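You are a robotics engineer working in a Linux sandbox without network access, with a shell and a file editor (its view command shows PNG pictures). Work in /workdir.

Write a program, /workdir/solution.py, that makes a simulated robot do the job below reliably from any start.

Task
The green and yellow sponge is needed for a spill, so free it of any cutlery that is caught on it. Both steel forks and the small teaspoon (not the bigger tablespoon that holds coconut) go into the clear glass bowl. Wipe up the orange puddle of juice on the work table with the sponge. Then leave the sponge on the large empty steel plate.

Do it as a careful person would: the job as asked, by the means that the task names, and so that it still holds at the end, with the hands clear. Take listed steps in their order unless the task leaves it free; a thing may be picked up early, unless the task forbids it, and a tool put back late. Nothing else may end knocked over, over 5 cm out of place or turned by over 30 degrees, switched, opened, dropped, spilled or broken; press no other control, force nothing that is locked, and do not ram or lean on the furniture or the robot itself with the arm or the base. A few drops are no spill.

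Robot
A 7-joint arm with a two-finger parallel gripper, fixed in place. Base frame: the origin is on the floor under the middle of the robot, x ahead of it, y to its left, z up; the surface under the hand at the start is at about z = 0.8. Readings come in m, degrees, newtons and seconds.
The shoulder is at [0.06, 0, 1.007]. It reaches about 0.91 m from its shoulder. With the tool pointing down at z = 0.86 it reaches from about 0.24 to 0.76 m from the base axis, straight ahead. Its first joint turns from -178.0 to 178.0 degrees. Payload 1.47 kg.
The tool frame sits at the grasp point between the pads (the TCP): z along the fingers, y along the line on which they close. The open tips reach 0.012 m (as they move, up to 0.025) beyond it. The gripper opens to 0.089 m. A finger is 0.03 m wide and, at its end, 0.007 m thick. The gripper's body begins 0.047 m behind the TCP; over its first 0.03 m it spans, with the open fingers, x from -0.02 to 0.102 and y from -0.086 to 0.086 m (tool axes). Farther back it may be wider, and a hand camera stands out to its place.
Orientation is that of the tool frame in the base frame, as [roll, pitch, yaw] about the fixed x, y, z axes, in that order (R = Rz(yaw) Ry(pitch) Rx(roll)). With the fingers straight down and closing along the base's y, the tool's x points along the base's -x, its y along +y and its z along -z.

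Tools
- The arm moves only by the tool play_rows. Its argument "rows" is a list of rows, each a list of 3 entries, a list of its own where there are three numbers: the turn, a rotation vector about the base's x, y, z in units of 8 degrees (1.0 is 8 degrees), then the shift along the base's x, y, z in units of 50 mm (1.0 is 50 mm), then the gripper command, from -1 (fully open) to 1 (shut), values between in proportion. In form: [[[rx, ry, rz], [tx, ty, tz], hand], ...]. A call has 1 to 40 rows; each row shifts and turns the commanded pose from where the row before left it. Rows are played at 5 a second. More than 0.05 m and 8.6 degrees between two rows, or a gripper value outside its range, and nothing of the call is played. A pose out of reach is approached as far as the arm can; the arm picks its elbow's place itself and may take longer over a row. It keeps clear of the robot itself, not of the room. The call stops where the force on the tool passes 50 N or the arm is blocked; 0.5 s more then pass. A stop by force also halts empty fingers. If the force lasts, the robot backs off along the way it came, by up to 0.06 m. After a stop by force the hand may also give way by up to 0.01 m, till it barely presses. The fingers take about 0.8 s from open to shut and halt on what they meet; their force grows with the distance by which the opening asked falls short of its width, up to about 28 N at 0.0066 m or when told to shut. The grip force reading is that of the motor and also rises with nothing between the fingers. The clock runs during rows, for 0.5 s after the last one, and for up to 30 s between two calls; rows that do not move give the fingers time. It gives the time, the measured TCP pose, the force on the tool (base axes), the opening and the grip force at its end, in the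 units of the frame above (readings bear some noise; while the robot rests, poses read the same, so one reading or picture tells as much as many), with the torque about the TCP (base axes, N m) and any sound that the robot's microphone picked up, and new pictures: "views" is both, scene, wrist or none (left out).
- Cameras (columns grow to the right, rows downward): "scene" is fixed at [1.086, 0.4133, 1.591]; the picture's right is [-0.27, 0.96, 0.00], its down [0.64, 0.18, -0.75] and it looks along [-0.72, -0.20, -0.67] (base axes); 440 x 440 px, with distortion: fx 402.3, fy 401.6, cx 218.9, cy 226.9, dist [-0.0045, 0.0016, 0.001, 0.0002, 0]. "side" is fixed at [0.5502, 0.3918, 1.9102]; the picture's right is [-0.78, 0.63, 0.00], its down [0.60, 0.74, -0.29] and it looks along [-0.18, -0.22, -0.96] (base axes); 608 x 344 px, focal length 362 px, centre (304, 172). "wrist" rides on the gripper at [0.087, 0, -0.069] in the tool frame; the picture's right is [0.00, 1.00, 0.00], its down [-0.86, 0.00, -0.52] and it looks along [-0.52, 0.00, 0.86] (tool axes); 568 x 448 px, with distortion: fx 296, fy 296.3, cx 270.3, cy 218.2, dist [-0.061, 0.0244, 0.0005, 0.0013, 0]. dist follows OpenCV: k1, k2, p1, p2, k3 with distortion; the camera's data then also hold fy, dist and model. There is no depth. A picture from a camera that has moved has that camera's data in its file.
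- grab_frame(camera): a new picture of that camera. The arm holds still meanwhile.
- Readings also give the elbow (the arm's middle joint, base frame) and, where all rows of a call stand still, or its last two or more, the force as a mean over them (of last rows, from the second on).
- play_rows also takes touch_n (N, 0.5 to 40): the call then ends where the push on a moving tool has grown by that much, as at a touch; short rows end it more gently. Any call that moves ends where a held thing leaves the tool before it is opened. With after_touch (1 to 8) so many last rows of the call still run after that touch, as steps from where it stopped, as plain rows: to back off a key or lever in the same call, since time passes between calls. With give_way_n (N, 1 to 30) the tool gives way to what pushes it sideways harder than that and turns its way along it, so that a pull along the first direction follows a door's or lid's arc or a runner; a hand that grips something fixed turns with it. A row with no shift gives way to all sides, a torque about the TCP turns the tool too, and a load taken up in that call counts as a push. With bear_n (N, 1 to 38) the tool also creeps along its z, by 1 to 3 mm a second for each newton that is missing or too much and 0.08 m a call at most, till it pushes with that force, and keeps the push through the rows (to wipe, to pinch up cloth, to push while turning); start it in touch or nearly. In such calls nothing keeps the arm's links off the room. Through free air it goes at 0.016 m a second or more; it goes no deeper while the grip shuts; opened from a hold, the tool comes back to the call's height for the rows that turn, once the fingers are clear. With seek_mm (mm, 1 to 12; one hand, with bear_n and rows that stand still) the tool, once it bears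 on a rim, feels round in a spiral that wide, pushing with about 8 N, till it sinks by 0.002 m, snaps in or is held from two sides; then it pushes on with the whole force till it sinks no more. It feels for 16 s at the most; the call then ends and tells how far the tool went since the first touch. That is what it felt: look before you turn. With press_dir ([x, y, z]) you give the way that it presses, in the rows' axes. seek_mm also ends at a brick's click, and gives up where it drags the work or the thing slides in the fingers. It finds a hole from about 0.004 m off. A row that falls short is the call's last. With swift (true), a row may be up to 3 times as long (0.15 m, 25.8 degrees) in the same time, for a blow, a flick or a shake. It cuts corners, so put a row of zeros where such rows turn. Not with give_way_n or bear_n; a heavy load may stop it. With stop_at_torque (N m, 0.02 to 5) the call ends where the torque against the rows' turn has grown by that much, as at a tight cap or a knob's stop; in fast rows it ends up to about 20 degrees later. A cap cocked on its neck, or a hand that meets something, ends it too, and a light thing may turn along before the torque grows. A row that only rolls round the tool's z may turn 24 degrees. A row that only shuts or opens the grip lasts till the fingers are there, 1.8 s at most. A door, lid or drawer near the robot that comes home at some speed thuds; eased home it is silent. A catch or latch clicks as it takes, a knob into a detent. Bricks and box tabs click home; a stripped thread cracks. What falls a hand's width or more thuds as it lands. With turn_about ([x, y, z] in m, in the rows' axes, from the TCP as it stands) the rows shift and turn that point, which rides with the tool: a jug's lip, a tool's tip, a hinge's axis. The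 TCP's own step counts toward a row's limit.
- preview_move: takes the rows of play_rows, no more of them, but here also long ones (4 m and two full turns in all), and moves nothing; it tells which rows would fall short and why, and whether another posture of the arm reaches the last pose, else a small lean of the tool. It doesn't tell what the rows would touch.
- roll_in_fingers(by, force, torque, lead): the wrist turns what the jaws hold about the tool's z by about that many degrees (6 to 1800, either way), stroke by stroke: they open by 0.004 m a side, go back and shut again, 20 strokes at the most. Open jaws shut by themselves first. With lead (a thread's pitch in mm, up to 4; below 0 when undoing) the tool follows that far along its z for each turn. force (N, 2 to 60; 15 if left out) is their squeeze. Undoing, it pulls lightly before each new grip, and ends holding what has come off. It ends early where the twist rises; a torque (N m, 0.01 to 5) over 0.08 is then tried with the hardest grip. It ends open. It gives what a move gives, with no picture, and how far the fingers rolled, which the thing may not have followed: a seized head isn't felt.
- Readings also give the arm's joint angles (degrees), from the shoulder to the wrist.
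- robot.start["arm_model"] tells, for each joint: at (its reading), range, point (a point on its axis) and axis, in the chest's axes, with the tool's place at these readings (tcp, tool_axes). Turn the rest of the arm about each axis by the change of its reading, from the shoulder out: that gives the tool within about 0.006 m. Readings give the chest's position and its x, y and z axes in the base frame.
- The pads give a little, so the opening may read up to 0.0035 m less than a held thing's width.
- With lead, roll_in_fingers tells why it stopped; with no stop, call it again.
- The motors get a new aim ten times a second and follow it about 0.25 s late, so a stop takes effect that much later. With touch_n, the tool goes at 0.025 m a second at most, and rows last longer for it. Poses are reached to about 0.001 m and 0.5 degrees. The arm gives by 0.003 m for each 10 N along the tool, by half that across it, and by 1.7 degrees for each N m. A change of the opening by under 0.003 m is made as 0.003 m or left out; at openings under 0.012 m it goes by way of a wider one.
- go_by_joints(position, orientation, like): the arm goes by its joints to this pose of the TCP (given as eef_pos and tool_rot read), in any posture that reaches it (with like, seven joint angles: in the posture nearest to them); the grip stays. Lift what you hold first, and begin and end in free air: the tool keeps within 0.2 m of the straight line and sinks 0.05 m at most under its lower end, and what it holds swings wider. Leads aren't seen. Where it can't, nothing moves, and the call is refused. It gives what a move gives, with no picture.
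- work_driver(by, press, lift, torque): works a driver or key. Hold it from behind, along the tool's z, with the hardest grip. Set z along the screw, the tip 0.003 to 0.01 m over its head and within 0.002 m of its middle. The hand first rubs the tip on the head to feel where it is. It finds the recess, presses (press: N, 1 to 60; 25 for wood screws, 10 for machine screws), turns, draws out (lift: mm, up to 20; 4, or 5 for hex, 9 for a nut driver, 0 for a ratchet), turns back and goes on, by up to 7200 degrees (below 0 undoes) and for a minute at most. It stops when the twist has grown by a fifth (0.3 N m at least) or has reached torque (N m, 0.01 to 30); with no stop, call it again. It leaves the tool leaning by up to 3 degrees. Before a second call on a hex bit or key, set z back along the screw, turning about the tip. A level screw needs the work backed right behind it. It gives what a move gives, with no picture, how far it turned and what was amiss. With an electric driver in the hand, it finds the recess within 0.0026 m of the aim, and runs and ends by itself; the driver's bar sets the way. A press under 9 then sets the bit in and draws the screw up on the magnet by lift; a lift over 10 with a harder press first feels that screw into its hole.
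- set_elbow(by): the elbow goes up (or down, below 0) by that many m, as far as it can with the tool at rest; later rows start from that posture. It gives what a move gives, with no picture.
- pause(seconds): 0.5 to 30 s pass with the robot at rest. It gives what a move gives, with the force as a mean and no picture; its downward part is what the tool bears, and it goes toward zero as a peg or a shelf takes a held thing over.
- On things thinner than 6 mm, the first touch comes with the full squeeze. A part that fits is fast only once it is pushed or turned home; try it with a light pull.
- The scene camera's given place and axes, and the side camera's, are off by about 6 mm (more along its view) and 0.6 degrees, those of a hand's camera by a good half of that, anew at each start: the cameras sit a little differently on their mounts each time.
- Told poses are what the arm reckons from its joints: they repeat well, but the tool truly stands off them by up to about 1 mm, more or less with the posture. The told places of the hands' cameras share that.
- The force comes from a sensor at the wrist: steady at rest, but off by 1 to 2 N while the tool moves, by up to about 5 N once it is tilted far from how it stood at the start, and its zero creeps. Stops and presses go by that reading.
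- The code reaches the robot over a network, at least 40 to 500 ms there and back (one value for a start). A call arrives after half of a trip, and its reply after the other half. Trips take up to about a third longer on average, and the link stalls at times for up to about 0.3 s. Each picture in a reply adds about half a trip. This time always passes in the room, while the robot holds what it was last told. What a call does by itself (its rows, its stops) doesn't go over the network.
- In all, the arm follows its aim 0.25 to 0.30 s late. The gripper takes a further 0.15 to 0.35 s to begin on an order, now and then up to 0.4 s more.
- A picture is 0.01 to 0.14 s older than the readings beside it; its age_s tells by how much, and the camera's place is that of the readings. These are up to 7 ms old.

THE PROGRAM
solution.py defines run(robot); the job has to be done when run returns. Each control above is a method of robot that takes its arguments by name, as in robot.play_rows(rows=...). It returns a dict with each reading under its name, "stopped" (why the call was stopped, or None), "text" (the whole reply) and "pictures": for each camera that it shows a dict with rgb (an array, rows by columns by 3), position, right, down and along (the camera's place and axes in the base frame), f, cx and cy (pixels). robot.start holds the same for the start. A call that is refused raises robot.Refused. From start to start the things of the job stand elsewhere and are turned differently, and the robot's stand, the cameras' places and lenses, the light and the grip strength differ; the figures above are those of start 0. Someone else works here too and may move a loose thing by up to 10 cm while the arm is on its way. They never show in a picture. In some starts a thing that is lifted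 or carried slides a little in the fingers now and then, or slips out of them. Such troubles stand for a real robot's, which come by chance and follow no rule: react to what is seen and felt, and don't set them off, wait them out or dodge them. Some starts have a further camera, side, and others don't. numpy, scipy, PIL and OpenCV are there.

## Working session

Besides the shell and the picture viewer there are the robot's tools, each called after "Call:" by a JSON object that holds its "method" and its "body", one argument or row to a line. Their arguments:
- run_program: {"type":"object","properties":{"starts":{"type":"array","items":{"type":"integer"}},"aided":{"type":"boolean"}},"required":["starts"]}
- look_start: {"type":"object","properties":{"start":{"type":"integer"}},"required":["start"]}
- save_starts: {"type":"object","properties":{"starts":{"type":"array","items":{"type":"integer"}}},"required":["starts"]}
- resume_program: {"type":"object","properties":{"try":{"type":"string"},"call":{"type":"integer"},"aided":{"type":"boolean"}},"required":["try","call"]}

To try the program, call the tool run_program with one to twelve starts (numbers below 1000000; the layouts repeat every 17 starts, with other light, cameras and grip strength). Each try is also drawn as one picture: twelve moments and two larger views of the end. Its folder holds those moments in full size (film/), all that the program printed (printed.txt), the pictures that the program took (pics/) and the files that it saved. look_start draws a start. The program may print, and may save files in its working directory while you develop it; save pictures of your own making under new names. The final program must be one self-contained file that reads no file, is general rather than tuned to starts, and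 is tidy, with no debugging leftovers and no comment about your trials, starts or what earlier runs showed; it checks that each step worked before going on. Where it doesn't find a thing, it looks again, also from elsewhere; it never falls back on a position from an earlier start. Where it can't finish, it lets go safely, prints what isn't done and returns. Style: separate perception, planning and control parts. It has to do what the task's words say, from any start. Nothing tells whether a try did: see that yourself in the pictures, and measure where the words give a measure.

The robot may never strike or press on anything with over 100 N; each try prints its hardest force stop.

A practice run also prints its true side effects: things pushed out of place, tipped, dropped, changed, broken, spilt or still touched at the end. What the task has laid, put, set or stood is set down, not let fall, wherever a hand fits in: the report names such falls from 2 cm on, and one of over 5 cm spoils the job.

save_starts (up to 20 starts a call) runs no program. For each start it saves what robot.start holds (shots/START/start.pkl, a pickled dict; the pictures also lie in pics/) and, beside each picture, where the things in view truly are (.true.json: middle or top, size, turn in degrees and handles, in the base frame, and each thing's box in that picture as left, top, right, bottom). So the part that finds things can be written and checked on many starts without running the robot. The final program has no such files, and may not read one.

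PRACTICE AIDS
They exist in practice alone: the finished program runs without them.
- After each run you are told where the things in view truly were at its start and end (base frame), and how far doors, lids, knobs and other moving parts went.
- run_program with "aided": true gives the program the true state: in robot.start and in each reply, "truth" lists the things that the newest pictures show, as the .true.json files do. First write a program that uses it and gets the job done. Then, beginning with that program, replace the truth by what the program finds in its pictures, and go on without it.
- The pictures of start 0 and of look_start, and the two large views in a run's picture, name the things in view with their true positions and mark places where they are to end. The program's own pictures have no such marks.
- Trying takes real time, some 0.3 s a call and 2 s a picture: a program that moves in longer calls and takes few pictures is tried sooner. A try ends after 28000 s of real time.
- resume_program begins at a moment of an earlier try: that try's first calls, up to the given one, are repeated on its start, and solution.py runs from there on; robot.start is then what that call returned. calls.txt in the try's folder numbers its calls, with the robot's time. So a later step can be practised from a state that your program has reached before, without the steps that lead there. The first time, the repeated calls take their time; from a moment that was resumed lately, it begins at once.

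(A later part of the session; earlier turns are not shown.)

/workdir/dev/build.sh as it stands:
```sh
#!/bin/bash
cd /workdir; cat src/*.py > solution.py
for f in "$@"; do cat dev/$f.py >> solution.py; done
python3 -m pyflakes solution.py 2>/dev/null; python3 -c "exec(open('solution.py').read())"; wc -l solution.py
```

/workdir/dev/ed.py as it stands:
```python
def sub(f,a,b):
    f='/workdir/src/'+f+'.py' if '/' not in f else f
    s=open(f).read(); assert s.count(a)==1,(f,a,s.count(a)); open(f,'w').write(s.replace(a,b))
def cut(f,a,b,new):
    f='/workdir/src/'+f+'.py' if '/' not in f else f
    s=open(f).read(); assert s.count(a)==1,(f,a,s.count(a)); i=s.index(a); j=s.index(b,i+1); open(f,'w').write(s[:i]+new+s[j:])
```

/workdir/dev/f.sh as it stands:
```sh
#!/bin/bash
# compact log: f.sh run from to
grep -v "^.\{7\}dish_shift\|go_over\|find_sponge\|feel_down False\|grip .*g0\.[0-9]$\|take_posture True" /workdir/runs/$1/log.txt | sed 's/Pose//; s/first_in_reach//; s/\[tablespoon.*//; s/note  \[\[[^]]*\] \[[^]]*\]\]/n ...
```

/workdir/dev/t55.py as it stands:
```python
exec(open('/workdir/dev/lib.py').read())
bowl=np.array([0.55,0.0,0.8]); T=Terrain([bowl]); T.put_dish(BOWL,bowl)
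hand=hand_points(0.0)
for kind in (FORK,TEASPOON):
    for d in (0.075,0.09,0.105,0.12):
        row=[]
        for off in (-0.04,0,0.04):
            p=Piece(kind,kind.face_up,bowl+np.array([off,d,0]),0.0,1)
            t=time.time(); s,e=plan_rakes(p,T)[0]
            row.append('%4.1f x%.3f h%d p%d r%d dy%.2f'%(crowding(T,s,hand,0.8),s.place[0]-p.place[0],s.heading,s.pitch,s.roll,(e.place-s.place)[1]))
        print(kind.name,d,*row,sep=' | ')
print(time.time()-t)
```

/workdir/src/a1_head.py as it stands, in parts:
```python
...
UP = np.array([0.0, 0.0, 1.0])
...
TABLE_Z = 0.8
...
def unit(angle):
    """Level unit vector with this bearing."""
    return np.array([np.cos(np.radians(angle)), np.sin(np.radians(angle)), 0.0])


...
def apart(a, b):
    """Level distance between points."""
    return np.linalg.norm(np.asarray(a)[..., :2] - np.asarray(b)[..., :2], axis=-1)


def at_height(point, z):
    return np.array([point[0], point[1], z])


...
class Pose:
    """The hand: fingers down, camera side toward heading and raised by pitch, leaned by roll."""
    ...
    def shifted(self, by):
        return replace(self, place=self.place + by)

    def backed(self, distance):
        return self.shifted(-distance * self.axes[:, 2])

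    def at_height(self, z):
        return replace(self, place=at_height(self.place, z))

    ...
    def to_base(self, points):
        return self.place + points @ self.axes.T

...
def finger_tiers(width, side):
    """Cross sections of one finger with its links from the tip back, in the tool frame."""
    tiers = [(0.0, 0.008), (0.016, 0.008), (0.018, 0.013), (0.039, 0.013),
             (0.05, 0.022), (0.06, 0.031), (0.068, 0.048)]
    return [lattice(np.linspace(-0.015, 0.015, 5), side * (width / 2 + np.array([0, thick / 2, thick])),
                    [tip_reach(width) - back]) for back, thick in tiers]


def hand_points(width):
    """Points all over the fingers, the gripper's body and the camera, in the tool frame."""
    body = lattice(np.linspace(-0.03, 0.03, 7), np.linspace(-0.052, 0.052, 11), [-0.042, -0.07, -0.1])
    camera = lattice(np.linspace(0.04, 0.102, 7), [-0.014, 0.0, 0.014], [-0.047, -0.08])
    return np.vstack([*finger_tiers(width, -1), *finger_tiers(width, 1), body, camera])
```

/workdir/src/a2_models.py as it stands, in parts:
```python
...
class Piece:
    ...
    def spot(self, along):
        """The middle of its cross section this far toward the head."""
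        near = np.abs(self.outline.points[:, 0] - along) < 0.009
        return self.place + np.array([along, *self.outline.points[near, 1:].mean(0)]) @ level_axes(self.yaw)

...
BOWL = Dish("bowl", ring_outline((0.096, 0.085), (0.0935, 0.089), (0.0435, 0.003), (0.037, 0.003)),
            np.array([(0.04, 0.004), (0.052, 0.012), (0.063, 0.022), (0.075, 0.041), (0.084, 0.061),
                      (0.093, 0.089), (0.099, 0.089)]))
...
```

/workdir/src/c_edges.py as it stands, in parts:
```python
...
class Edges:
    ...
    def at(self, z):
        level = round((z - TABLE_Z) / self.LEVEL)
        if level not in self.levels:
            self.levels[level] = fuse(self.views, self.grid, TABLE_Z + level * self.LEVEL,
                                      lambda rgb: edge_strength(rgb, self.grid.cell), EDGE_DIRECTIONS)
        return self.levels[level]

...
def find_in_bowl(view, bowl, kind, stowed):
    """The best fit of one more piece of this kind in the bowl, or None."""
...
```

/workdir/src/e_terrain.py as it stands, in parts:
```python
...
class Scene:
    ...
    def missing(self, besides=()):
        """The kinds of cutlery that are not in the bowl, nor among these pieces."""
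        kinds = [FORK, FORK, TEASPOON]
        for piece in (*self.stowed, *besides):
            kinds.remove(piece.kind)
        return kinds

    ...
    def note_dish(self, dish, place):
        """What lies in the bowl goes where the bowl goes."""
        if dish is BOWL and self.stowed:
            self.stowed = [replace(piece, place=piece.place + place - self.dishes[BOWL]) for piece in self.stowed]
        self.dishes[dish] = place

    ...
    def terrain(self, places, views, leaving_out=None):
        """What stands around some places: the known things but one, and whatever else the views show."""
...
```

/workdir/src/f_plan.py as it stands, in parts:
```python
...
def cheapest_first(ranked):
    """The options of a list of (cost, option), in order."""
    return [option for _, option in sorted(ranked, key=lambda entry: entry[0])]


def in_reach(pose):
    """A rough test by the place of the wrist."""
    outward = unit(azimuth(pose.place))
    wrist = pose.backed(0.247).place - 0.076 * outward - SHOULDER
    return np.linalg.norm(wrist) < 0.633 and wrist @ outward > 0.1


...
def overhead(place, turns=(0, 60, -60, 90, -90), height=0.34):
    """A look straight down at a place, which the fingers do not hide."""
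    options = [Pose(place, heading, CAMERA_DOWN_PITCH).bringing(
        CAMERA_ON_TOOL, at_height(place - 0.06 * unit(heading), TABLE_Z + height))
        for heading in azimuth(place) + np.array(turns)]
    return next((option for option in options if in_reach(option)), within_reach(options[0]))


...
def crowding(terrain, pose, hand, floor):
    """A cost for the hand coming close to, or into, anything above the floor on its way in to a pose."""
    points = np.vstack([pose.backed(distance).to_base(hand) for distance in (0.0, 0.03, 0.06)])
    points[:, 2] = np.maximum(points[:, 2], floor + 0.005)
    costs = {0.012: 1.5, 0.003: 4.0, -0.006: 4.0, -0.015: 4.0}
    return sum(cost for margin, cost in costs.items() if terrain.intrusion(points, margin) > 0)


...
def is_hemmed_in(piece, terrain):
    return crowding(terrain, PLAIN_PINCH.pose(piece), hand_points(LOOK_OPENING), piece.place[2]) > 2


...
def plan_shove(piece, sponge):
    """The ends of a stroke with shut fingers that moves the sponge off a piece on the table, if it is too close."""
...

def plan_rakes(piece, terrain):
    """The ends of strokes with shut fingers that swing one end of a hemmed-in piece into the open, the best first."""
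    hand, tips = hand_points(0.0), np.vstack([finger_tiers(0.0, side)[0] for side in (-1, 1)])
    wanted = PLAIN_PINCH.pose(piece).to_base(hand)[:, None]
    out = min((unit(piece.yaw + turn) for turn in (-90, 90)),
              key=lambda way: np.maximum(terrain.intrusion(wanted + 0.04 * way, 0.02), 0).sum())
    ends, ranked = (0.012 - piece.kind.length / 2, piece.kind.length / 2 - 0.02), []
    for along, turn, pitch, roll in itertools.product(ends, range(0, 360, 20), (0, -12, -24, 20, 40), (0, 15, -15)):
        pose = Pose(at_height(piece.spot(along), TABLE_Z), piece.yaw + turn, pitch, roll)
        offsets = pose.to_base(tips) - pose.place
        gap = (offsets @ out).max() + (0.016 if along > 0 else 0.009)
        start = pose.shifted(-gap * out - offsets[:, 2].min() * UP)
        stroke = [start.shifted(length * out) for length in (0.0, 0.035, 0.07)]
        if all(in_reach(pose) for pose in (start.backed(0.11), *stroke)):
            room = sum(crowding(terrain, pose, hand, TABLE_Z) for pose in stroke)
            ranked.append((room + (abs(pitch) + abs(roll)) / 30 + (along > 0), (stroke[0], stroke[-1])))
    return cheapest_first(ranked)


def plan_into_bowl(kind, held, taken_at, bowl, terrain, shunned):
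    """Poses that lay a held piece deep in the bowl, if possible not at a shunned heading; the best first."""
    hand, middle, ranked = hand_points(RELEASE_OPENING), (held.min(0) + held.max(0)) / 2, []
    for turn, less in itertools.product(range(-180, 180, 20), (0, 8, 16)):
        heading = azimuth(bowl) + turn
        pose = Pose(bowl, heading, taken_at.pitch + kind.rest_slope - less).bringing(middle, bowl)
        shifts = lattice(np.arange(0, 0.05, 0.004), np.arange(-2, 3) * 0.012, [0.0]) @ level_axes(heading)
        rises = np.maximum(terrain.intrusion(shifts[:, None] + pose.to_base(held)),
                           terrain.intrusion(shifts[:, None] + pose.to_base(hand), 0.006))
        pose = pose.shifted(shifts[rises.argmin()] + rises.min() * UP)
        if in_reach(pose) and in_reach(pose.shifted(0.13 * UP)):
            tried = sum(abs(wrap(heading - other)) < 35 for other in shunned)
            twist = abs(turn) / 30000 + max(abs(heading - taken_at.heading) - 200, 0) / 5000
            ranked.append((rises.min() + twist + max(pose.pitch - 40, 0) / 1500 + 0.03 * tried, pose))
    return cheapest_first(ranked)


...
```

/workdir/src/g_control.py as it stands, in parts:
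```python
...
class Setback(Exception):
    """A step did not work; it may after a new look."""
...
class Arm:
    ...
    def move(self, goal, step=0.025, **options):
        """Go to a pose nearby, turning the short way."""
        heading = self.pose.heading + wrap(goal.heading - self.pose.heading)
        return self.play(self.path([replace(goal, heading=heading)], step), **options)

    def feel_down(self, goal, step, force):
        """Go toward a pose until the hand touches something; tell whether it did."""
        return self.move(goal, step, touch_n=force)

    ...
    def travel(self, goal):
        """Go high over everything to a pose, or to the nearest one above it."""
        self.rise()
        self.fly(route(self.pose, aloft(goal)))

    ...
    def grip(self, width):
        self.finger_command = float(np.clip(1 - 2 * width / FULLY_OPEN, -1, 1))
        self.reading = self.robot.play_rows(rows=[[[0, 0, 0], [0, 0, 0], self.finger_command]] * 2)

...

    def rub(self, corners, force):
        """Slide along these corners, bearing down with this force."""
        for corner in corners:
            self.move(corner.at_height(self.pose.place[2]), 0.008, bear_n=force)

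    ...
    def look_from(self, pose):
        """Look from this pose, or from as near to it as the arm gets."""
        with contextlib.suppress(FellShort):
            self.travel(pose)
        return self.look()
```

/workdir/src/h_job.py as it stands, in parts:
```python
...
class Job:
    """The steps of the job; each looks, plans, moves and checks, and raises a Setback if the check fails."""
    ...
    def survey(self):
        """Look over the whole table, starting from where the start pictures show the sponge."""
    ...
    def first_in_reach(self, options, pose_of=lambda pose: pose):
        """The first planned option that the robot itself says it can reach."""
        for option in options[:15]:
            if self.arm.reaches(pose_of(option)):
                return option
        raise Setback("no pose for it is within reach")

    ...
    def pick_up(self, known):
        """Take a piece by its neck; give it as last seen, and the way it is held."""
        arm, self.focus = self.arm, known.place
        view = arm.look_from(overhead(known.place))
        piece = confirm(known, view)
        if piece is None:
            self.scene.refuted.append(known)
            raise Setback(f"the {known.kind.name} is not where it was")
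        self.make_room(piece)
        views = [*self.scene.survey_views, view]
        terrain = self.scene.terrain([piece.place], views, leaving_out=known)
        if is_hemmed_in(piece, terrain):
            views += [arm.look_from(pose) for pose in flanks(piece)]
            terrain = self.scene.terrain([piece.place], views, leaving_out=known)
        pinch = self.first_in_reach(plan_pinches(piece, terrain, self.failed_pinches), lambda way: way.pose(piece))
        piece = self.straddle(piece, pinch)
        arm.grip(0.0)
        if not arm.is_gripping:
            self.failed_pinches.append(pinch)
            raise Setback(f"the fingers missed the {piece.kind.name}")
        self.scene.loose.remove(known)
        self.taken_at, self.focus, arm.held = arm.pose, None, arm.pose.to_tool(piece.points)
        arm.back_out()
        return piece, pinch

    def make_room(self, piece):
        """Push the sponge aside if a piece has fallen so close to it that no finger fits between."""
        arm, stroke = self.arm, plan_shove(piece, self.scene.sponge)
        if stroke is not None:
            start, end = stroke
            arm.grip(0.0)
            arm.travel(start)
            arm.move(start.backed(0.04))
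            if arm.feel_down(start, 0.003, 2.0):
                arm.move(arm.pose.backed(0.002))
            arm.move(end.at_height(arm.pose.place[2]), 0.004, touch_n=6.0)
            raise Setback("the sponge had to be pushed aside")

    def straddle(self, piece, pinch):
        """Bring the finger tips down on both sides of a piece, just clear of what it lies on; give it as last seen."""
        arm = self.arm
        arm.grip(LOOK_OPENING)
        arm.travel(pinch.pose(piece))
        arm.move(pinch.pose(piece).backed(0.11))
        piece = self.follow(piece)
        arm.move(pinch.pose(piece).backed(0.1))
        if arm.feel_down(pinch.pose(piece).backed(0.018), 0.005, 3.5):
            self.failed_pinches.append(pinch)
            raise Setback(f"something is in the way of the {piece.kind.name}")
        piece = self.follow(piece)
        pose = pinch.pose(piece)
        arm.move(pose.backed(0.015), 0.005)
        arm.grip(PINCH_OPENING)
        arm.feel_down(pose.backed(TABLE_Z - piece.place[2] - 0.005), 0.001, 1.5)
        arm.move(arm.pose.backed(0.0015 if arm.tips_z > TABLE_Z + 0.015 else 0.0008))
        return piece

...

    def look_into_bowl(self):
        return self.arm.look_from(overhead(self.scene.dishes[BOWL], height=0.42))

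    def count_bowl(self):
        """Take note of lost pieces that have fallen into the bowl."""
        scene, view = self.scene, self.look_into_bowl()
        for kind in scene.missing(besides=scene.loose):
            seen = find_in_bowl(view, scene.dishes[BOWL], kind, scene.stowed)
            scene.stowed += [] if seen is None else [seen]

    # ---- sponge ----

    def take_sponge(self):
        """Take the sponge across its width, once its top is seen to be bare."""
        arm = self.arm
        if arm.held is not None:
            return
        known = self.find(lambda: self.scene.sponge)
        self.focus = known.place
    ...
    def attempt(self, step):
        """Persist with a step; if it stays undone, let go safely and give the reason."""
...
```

```bash
cd /workdir; python3 - <<'EOF'
exec(open('/workdir/dev/ed.py').read())
cut('f_plan','def plan_rakes','def plan_into_bowl(','''def plan_rakes(piece, terrain):
    """The ends of strokes with shut fingers that swing one end of a hemmed-in piece into the open, the best first."""
    hand, tips = hand_points(0.0), np.vstack([finger_tiers(0.0, side)[0] for side in (-1, 1)])
    bulk = (terrain.heights - TABLE_Z) * (apart(terrain.points, piece.place) < 0.1)
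    out = unit(piece.yaw + (90 if (bulk * ((terrain.points - piece.place) @ unit(piece.yaw + 90))).sum() < 0 else -90))
    ends, ranked = [(0.012 - piece.kind.length / 2, 0.009), (piece.kind.length / 2 - 0.02, 0.017)], []
    for (along, gap), *attitude in itertools.product(ends, range(0, 360, 20), (0, -12, -24, 20, 40), (0, 15, -15)):
        pose = Pose(at_height(piece.spot(along), TABLE_Z), *attitude)
        offsets = pose.to_base(tips) - pose.place
        start = pose.shifted(-((offsets @ out).max() + gap) * out - offsets[:, 2].min() * UP)
        stroke = [start.shifted(length * out) for length in (0.0, 0.035, 0.07)]
        if all(in_reach(stop) for stop in (start.backed(0.1), *stroke)):
            room = sum(crowding(terrain, stop, hand, TABLE_Z) for stop in stroke)
            lean = (abs(pose.pitch) + abs(pose.roll)) / 30
            ranked.append((room + lean + (along > 0), (start.backed(-0.004), stroke[-1])))
    return cheapest_first(ranked)


''')
sub('g_control','''    def rub(self''','''    def sweep(self, start, end):
        """Bring the shut fingers down to start, or to just above what they meet, and draw them level to end."""
        self.grip(0.0)
        self.travel(start)
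        self.move(start.backed(0.1))
        if self.feel_down(start.backed(0.015), 0.005, 3.0) or self.feel_down(start, 0.001, 1.5):
            self.move(self.pose.backed(0.001))
        self.move(end.at_height(self.pose.place[2]), 0.004, touch_n=6.0)

    def rub(self''')
cut('h_job','    def make_room','    def straddle','''    def make_room(self, piece, terrain):
        """Push aside a sponge that leaves no room for a finger, or rake out a piece that the fingers fail to get at."""
        stroke = plan_shove(piece, self.scene.sponge)
        if stroke is None and len(self.failed_pinches) > 1 and not piece.is_on_sponge and is_hemmed_in(piece, terrain):
            stroke = self.first_in_reach(plan_rakes(piece, terrain), lambda ends: ends[0])
        if stroke is not None:
            self.failed_pinches = []
            self.arm.sweep(*stroke)
            raise Setback(f"room had to be made for taking the {piece.kind.name}")

''')
sub('h_job','''        self.make_room(piece)
''','')
sub('h_job','''        pinch = self.first_in_reach(plan_pinches''','''        self.make_room(piece, terrain)
        pinch = self.first_in_reach(plan_pinches''')
cut('h_job','    def look_into_bowl','    # ---- sponge','''    def look_into_bowl(self, turn=0):
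        return self.arm.look_from(overhead(self.scene.dishes[BOWL], (turn, 60, -60, 90, -90), height=0.42))

    def count_bowl(self):
        """Take note of lost pieces that have fallen into the bowl, which is seen from a new side after each survey."""
        scene, view = self.scene, self.look_into_bowl((-60, 0, 60)[self.surveys % 3])
        for kind in scene.missing(besides=scene.loose):
            seen = find_in_bowl(view, scene.dishes[BOWL], kind, scene.stowed)
            scene.stowed += [] if seen is None else [seen]

''')
EOF
python3 dev/t55.py
cat > dev/one.py <<'EOF'

Job.ATTEMPTS = 7
_pib = Job.put_in_bowl
def _pib2(self, *a):
    _pib(self, *a); raise KeyboardInterrupt
_run1 = run
def run(robot):
    job = Job(robot); Job.put_in_bowl = _pib2
    try: print(job.attempt(job.stow_cutlery))
    except KeyboardInterrupt: print('one done')
EOF
dev/build.sh hooks one; awk '$2>300 && $2<326' runs/026_start1716/calls.txt
```

```text
fork | 0.075 |  0.0 x-0.085 h160 p-12 r0 dy0.07 |  9.5 x-0.086 h120 p-12 r15 dy0.07 |  1.5 x0.077 h20 p-12 r0 dy0.07
fork | 0.09 |  0.0 x-0.086 h160 p0 r0 dy0.07 |  9.5 x-0.085 h80 p-24 r-15 dy0.07 |  0.0 x0.077 h20 p-12 r-15 dy0.07
fork | 0.105 |  0.0 x-0.086 h140 p0 r0 dy0.07 |  5.5 x-0.086 h140 p-12 r15 dy0.07 |  0.0 x0.077 h20 p-12 r0 dy0.07
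fork | 0.12 |  0.0 x-0.086 h120 p0 r0 dy0.07 |  1.5 x-0.086 h140 p-12 r15 dy0.07 |  0.0 x0.078 h20 p0 r0 dy0.07
teaspoon | 0.075 |  5.5 x-0.058 h140 p-12 r15 dy0.07 | 13.5 x-0.059 h40 p-24 r-15 dy0.07 | 13.5 x0.050 h60 p-24 r-15 dy0.07
teaspoon | 0.09 |  5.5 x-0.058 h140 p-12 r15 dy0.07 | 13.5 x-0.059 h220 p40 r15 dy0.07 |  9.5 x0.049 h100 p-24 r15 dy0.07
teaspoon | 0.105 |  0.0 x-0.058 h260 p40 r15 dy0.07 |  9.5 x-0.059 h220 p40 r15 dy0.07 |  5.5 x0.050 h260 p40 r15 dy0.07
teaspoon | 0.12 |  0.0 x-0.058 h120 p-12 r0 dy0.07 |  1.5 x-0.059 h240 p40 r15 dy0.07 |  1.5 x0.050 h260 p40 r15 dy0.07
0.4643247127532959
1885 solution.py
114 302.0 s play_rows
115 303.9 s play_rows
116 305.8 s play_rows
117 309.4 s play_rows
118 309.8 s grab_frame
119 324.2 s play_rows
120 324.6 s grab_frame
```

Call:
{"method": "resume_program", "body": {
  "try": "026_start1716",
  "call": 118,
  "aided": true
}}

```text
start 1716: the program ran to its end; ended at 698 s after 143 calls; force stops 0; side effects: sponge was laid on the spill, not wiped over it; picture: runs/027_start1716/film.png
truly, at the start (base frame, m): fork middle [0.294, 0.333, 0.838], turned -45.0 degrees; glass mixing bowl middle [0.617, 0.024, 0.844], turned 74.0 degrees; teaspoon middle [0.269, 0.303, 0.838], turned -45.0 degrees; fork middle [0.364, 0.47, 0.811], turned 62.0 degrees; sponge middle [0.276, 0.318, 0.816]; draining plate middle [0.185, 0.667, 0.809], turned 141.0 degrees; lid latch middle [0.543, 0.451, 0.904], slid to 0.0 (shut 0.0, open 0.009); pulse button middle [0.36, 0.757, 0.874], slid to -0.0 (shut 0.0, open 0.004)
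truly, at the end (base frame, m): fork middle [0.651, 0.028, 0.861], turned -180.0 degrees; glass mixing bowl middle [0.616, 0.024, 0.844], turned 73.0 degrees; teaspoon middle [0.642, 0.013, 0.837], turned -162.0 degrees; fork middle [0.638, -0.008, 0.859], turned 116.0 degrees; sponge middle [0.276, 0.318, 0.816]; draining plate middle [0.185, 0.667, 0.809], turned 141.0 degrees; tablespoon middle [0.718, 0.23, 0.809], turned -56.0 degrees; coconut slice middle [0.685, 0.276, 0.811], turned -57.0 degrees; coconut slice middle [0.673, 0.28, 0.806], turned -56.0 degrees; coconut slice middle [0.693, 0.283, 0.808], turned -56.0 degrees
truly, parts that move: lid latch slides from 0 (shut) to 9 (open) mm: 0 at the start, 0 to 0 on the way, 0 at the end; pulse button slides from 0 (shut) to 4 (open) mm: -0 at the start, -0 to -0 on the way, -0 at the end; jar spindle turns from 0 (shut) to 360 (open) degrees: -0 at the start, -0 to -0 on the way, -0 at the end; speed dial turns from 0 (shut) to 135 (open) degrees: 0 at the start, 0 to 0 on the way, 0 at the end; drive coupler turns from 0 (shut) to 360 (open) degrees: -0 at the start, -0 to -0 on the way, -0 at the end
setback t=391 pic12: something is in the way of the fork
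setback t=461 pic19: something is in the way of the fork
setback t=534 pic25: room had to be made for taking the fork
setback t=597 pic32: something is in the way of the fork
one done
```

View /workdir/runs/027_start1716/film.png

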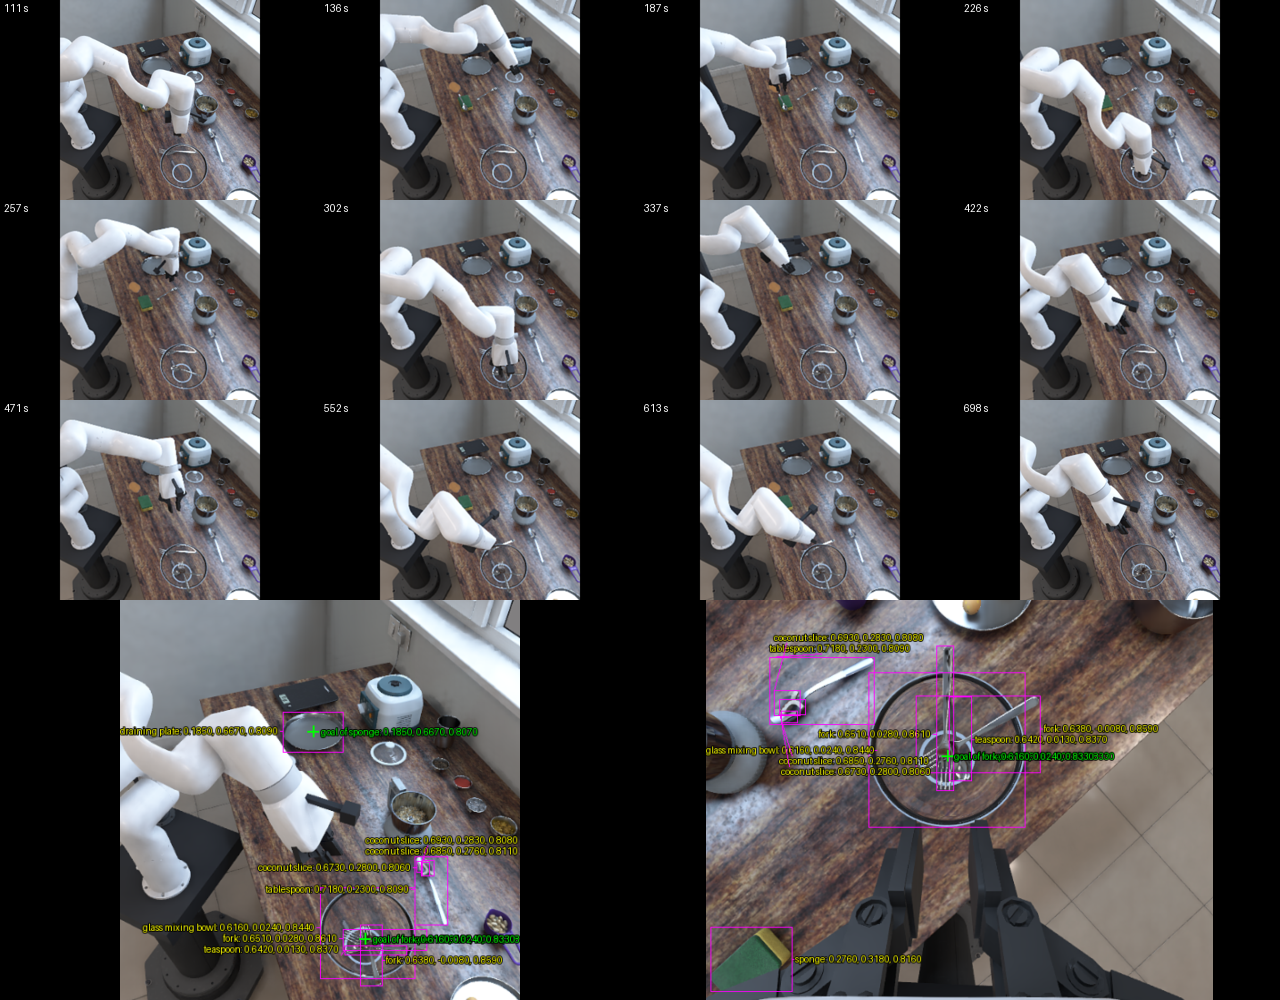

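```bash
cd /workdir; dev/f.sh 027_start1716 480 720 | grep -v "pic.*looka\|find_in\|GLIDE" | cut -c1-175; grep -l "laid on" -r runs/*/printed.txt runs/*/*.txt 2>/dev/null | head
```

```text
 495.2    pic 22 countbowl fork[.567,.115,.811] fork[.634,-.007,.861]
 503.3    pic 23 pickup fork[.567,.115,.811]
 507.0    pic 24 pickup fork[.567,.115,.811]
 509.0    pic 25 pickup fork[.567,.115,.811] teas[.638,.016,.835] fork[.634,-.007,.861]
 509.0  [([.652,.137,.825] h120 p-24 r0) Pose([.622,.202,.829] h120 p-24 r0)] 
 513.1 grip  ([.543,.059,1.036] h7 p31 r0) F[.6,.3,.1] w.0000 g18.9
 528.5 feel_down True ([.652,.138,.828] h120 p-24 r0) F[.3,.0,.5] w.0000 g18.5 goal z .825
 534.2 SETBACK room had to be made for taking the fork ([.622,.202,.83] h120 p-24 r-0) F[.6,.0,.0] w.0000 g18.7
 552.4 note [fork(.80 [.548,.135,.8] -130 o0)] 
 568.5    pic 28 countbowl 
 576.5    pic 29 pickup fork[.55,.137,.811]
 580.2    pic 30 pickup fork[.55,.137,.811]
 582.4    pic 31 pickup fork[.55,.137,.811] teas[.638,.016,.835]
 582.4  Pinch(along=-.003,turn=180,pitch=0,roll=-9) 
 590.0    pic 32 follow fork[.55,.137,.811]
 590.0 follow fork(.85 [.55,.137,.8] -130 o0) 
 596.8 feel_down True ([.548,.144,.846] h50 p0 r-9) F[.0,.1,.4] w.0260 g.2 goal z .845
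 596.8 SETBACK something is in the way of the fork ([.548,.144,.846] h50 p0 r-9) F[.0,.1,.4] w.0260 g.2
 613.5 note [fork(.83 [.548,.135,.8] -130 o0)] 
 631.0    pic 35 countbowl 
 638.8    pic 36 pickup fork[.55,.137,.811]
 642.7    pic 37 pickup fork[.55,.137,.811]
 645.0    pic 38 pickup fork[.55,.137,.811] teas[.638,.016,.835]
 645.0  Pinch(along=-.045,turn=180,pitch=-22,roll=0) 
 653.7    pic 39 follow fork[.55,.137,.811]
 653.7 follow fork(.73 [.55,.135,.8] -130 o0) 
 660.0    pic 40 follow fork[.55,.137,.811]
 660.0 follow fork(.57 [.548,.134,.8] -130 o0) 
 668.3 feel_down True ([.583,.176,.829] h50 p-22 r-0) F[.2,-.4,.5] w.0169 g.1 goal z .824
 671.1 grip  ([.583,.177,.83] h50 p-22 r-0) F[.2,-.3,.1] w.0104 g23.4
 672.9  ([.673,.027,.906] h2 p3 r0) 
 672.9 carry 0 [] 
 679.4    pic 41 dishshift fork[.634,.024,.98] teas[.638,.016,.835] fork[.634,-.007,.861]
 689.0 feel_down True ([.676,.027,.906] h3 p3 r0) F[-.2,-.1,.8] w.0104 g22.5 goal z .891
 689.0    pic 42 dishshift fork[.637,.025,.867] teas[.638,.016,.835] fork[.634,-.007,.861]
 697.4    pic 43 checkbowl 
```

```bash
cd /workdir; python3 - <<'EOF'
exec(open('/workdir/dev/ed.py').read())
sub('e_terrain','if dish is BOWL and self.stowed:','if dish is BOWL and self.dishes[BOWL] is not None:')
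EOF
awk 'length>120{print FILENAME": "FNR}' src/*.py; dev/build.sh hooks
```

```text
1875 solution.py
```

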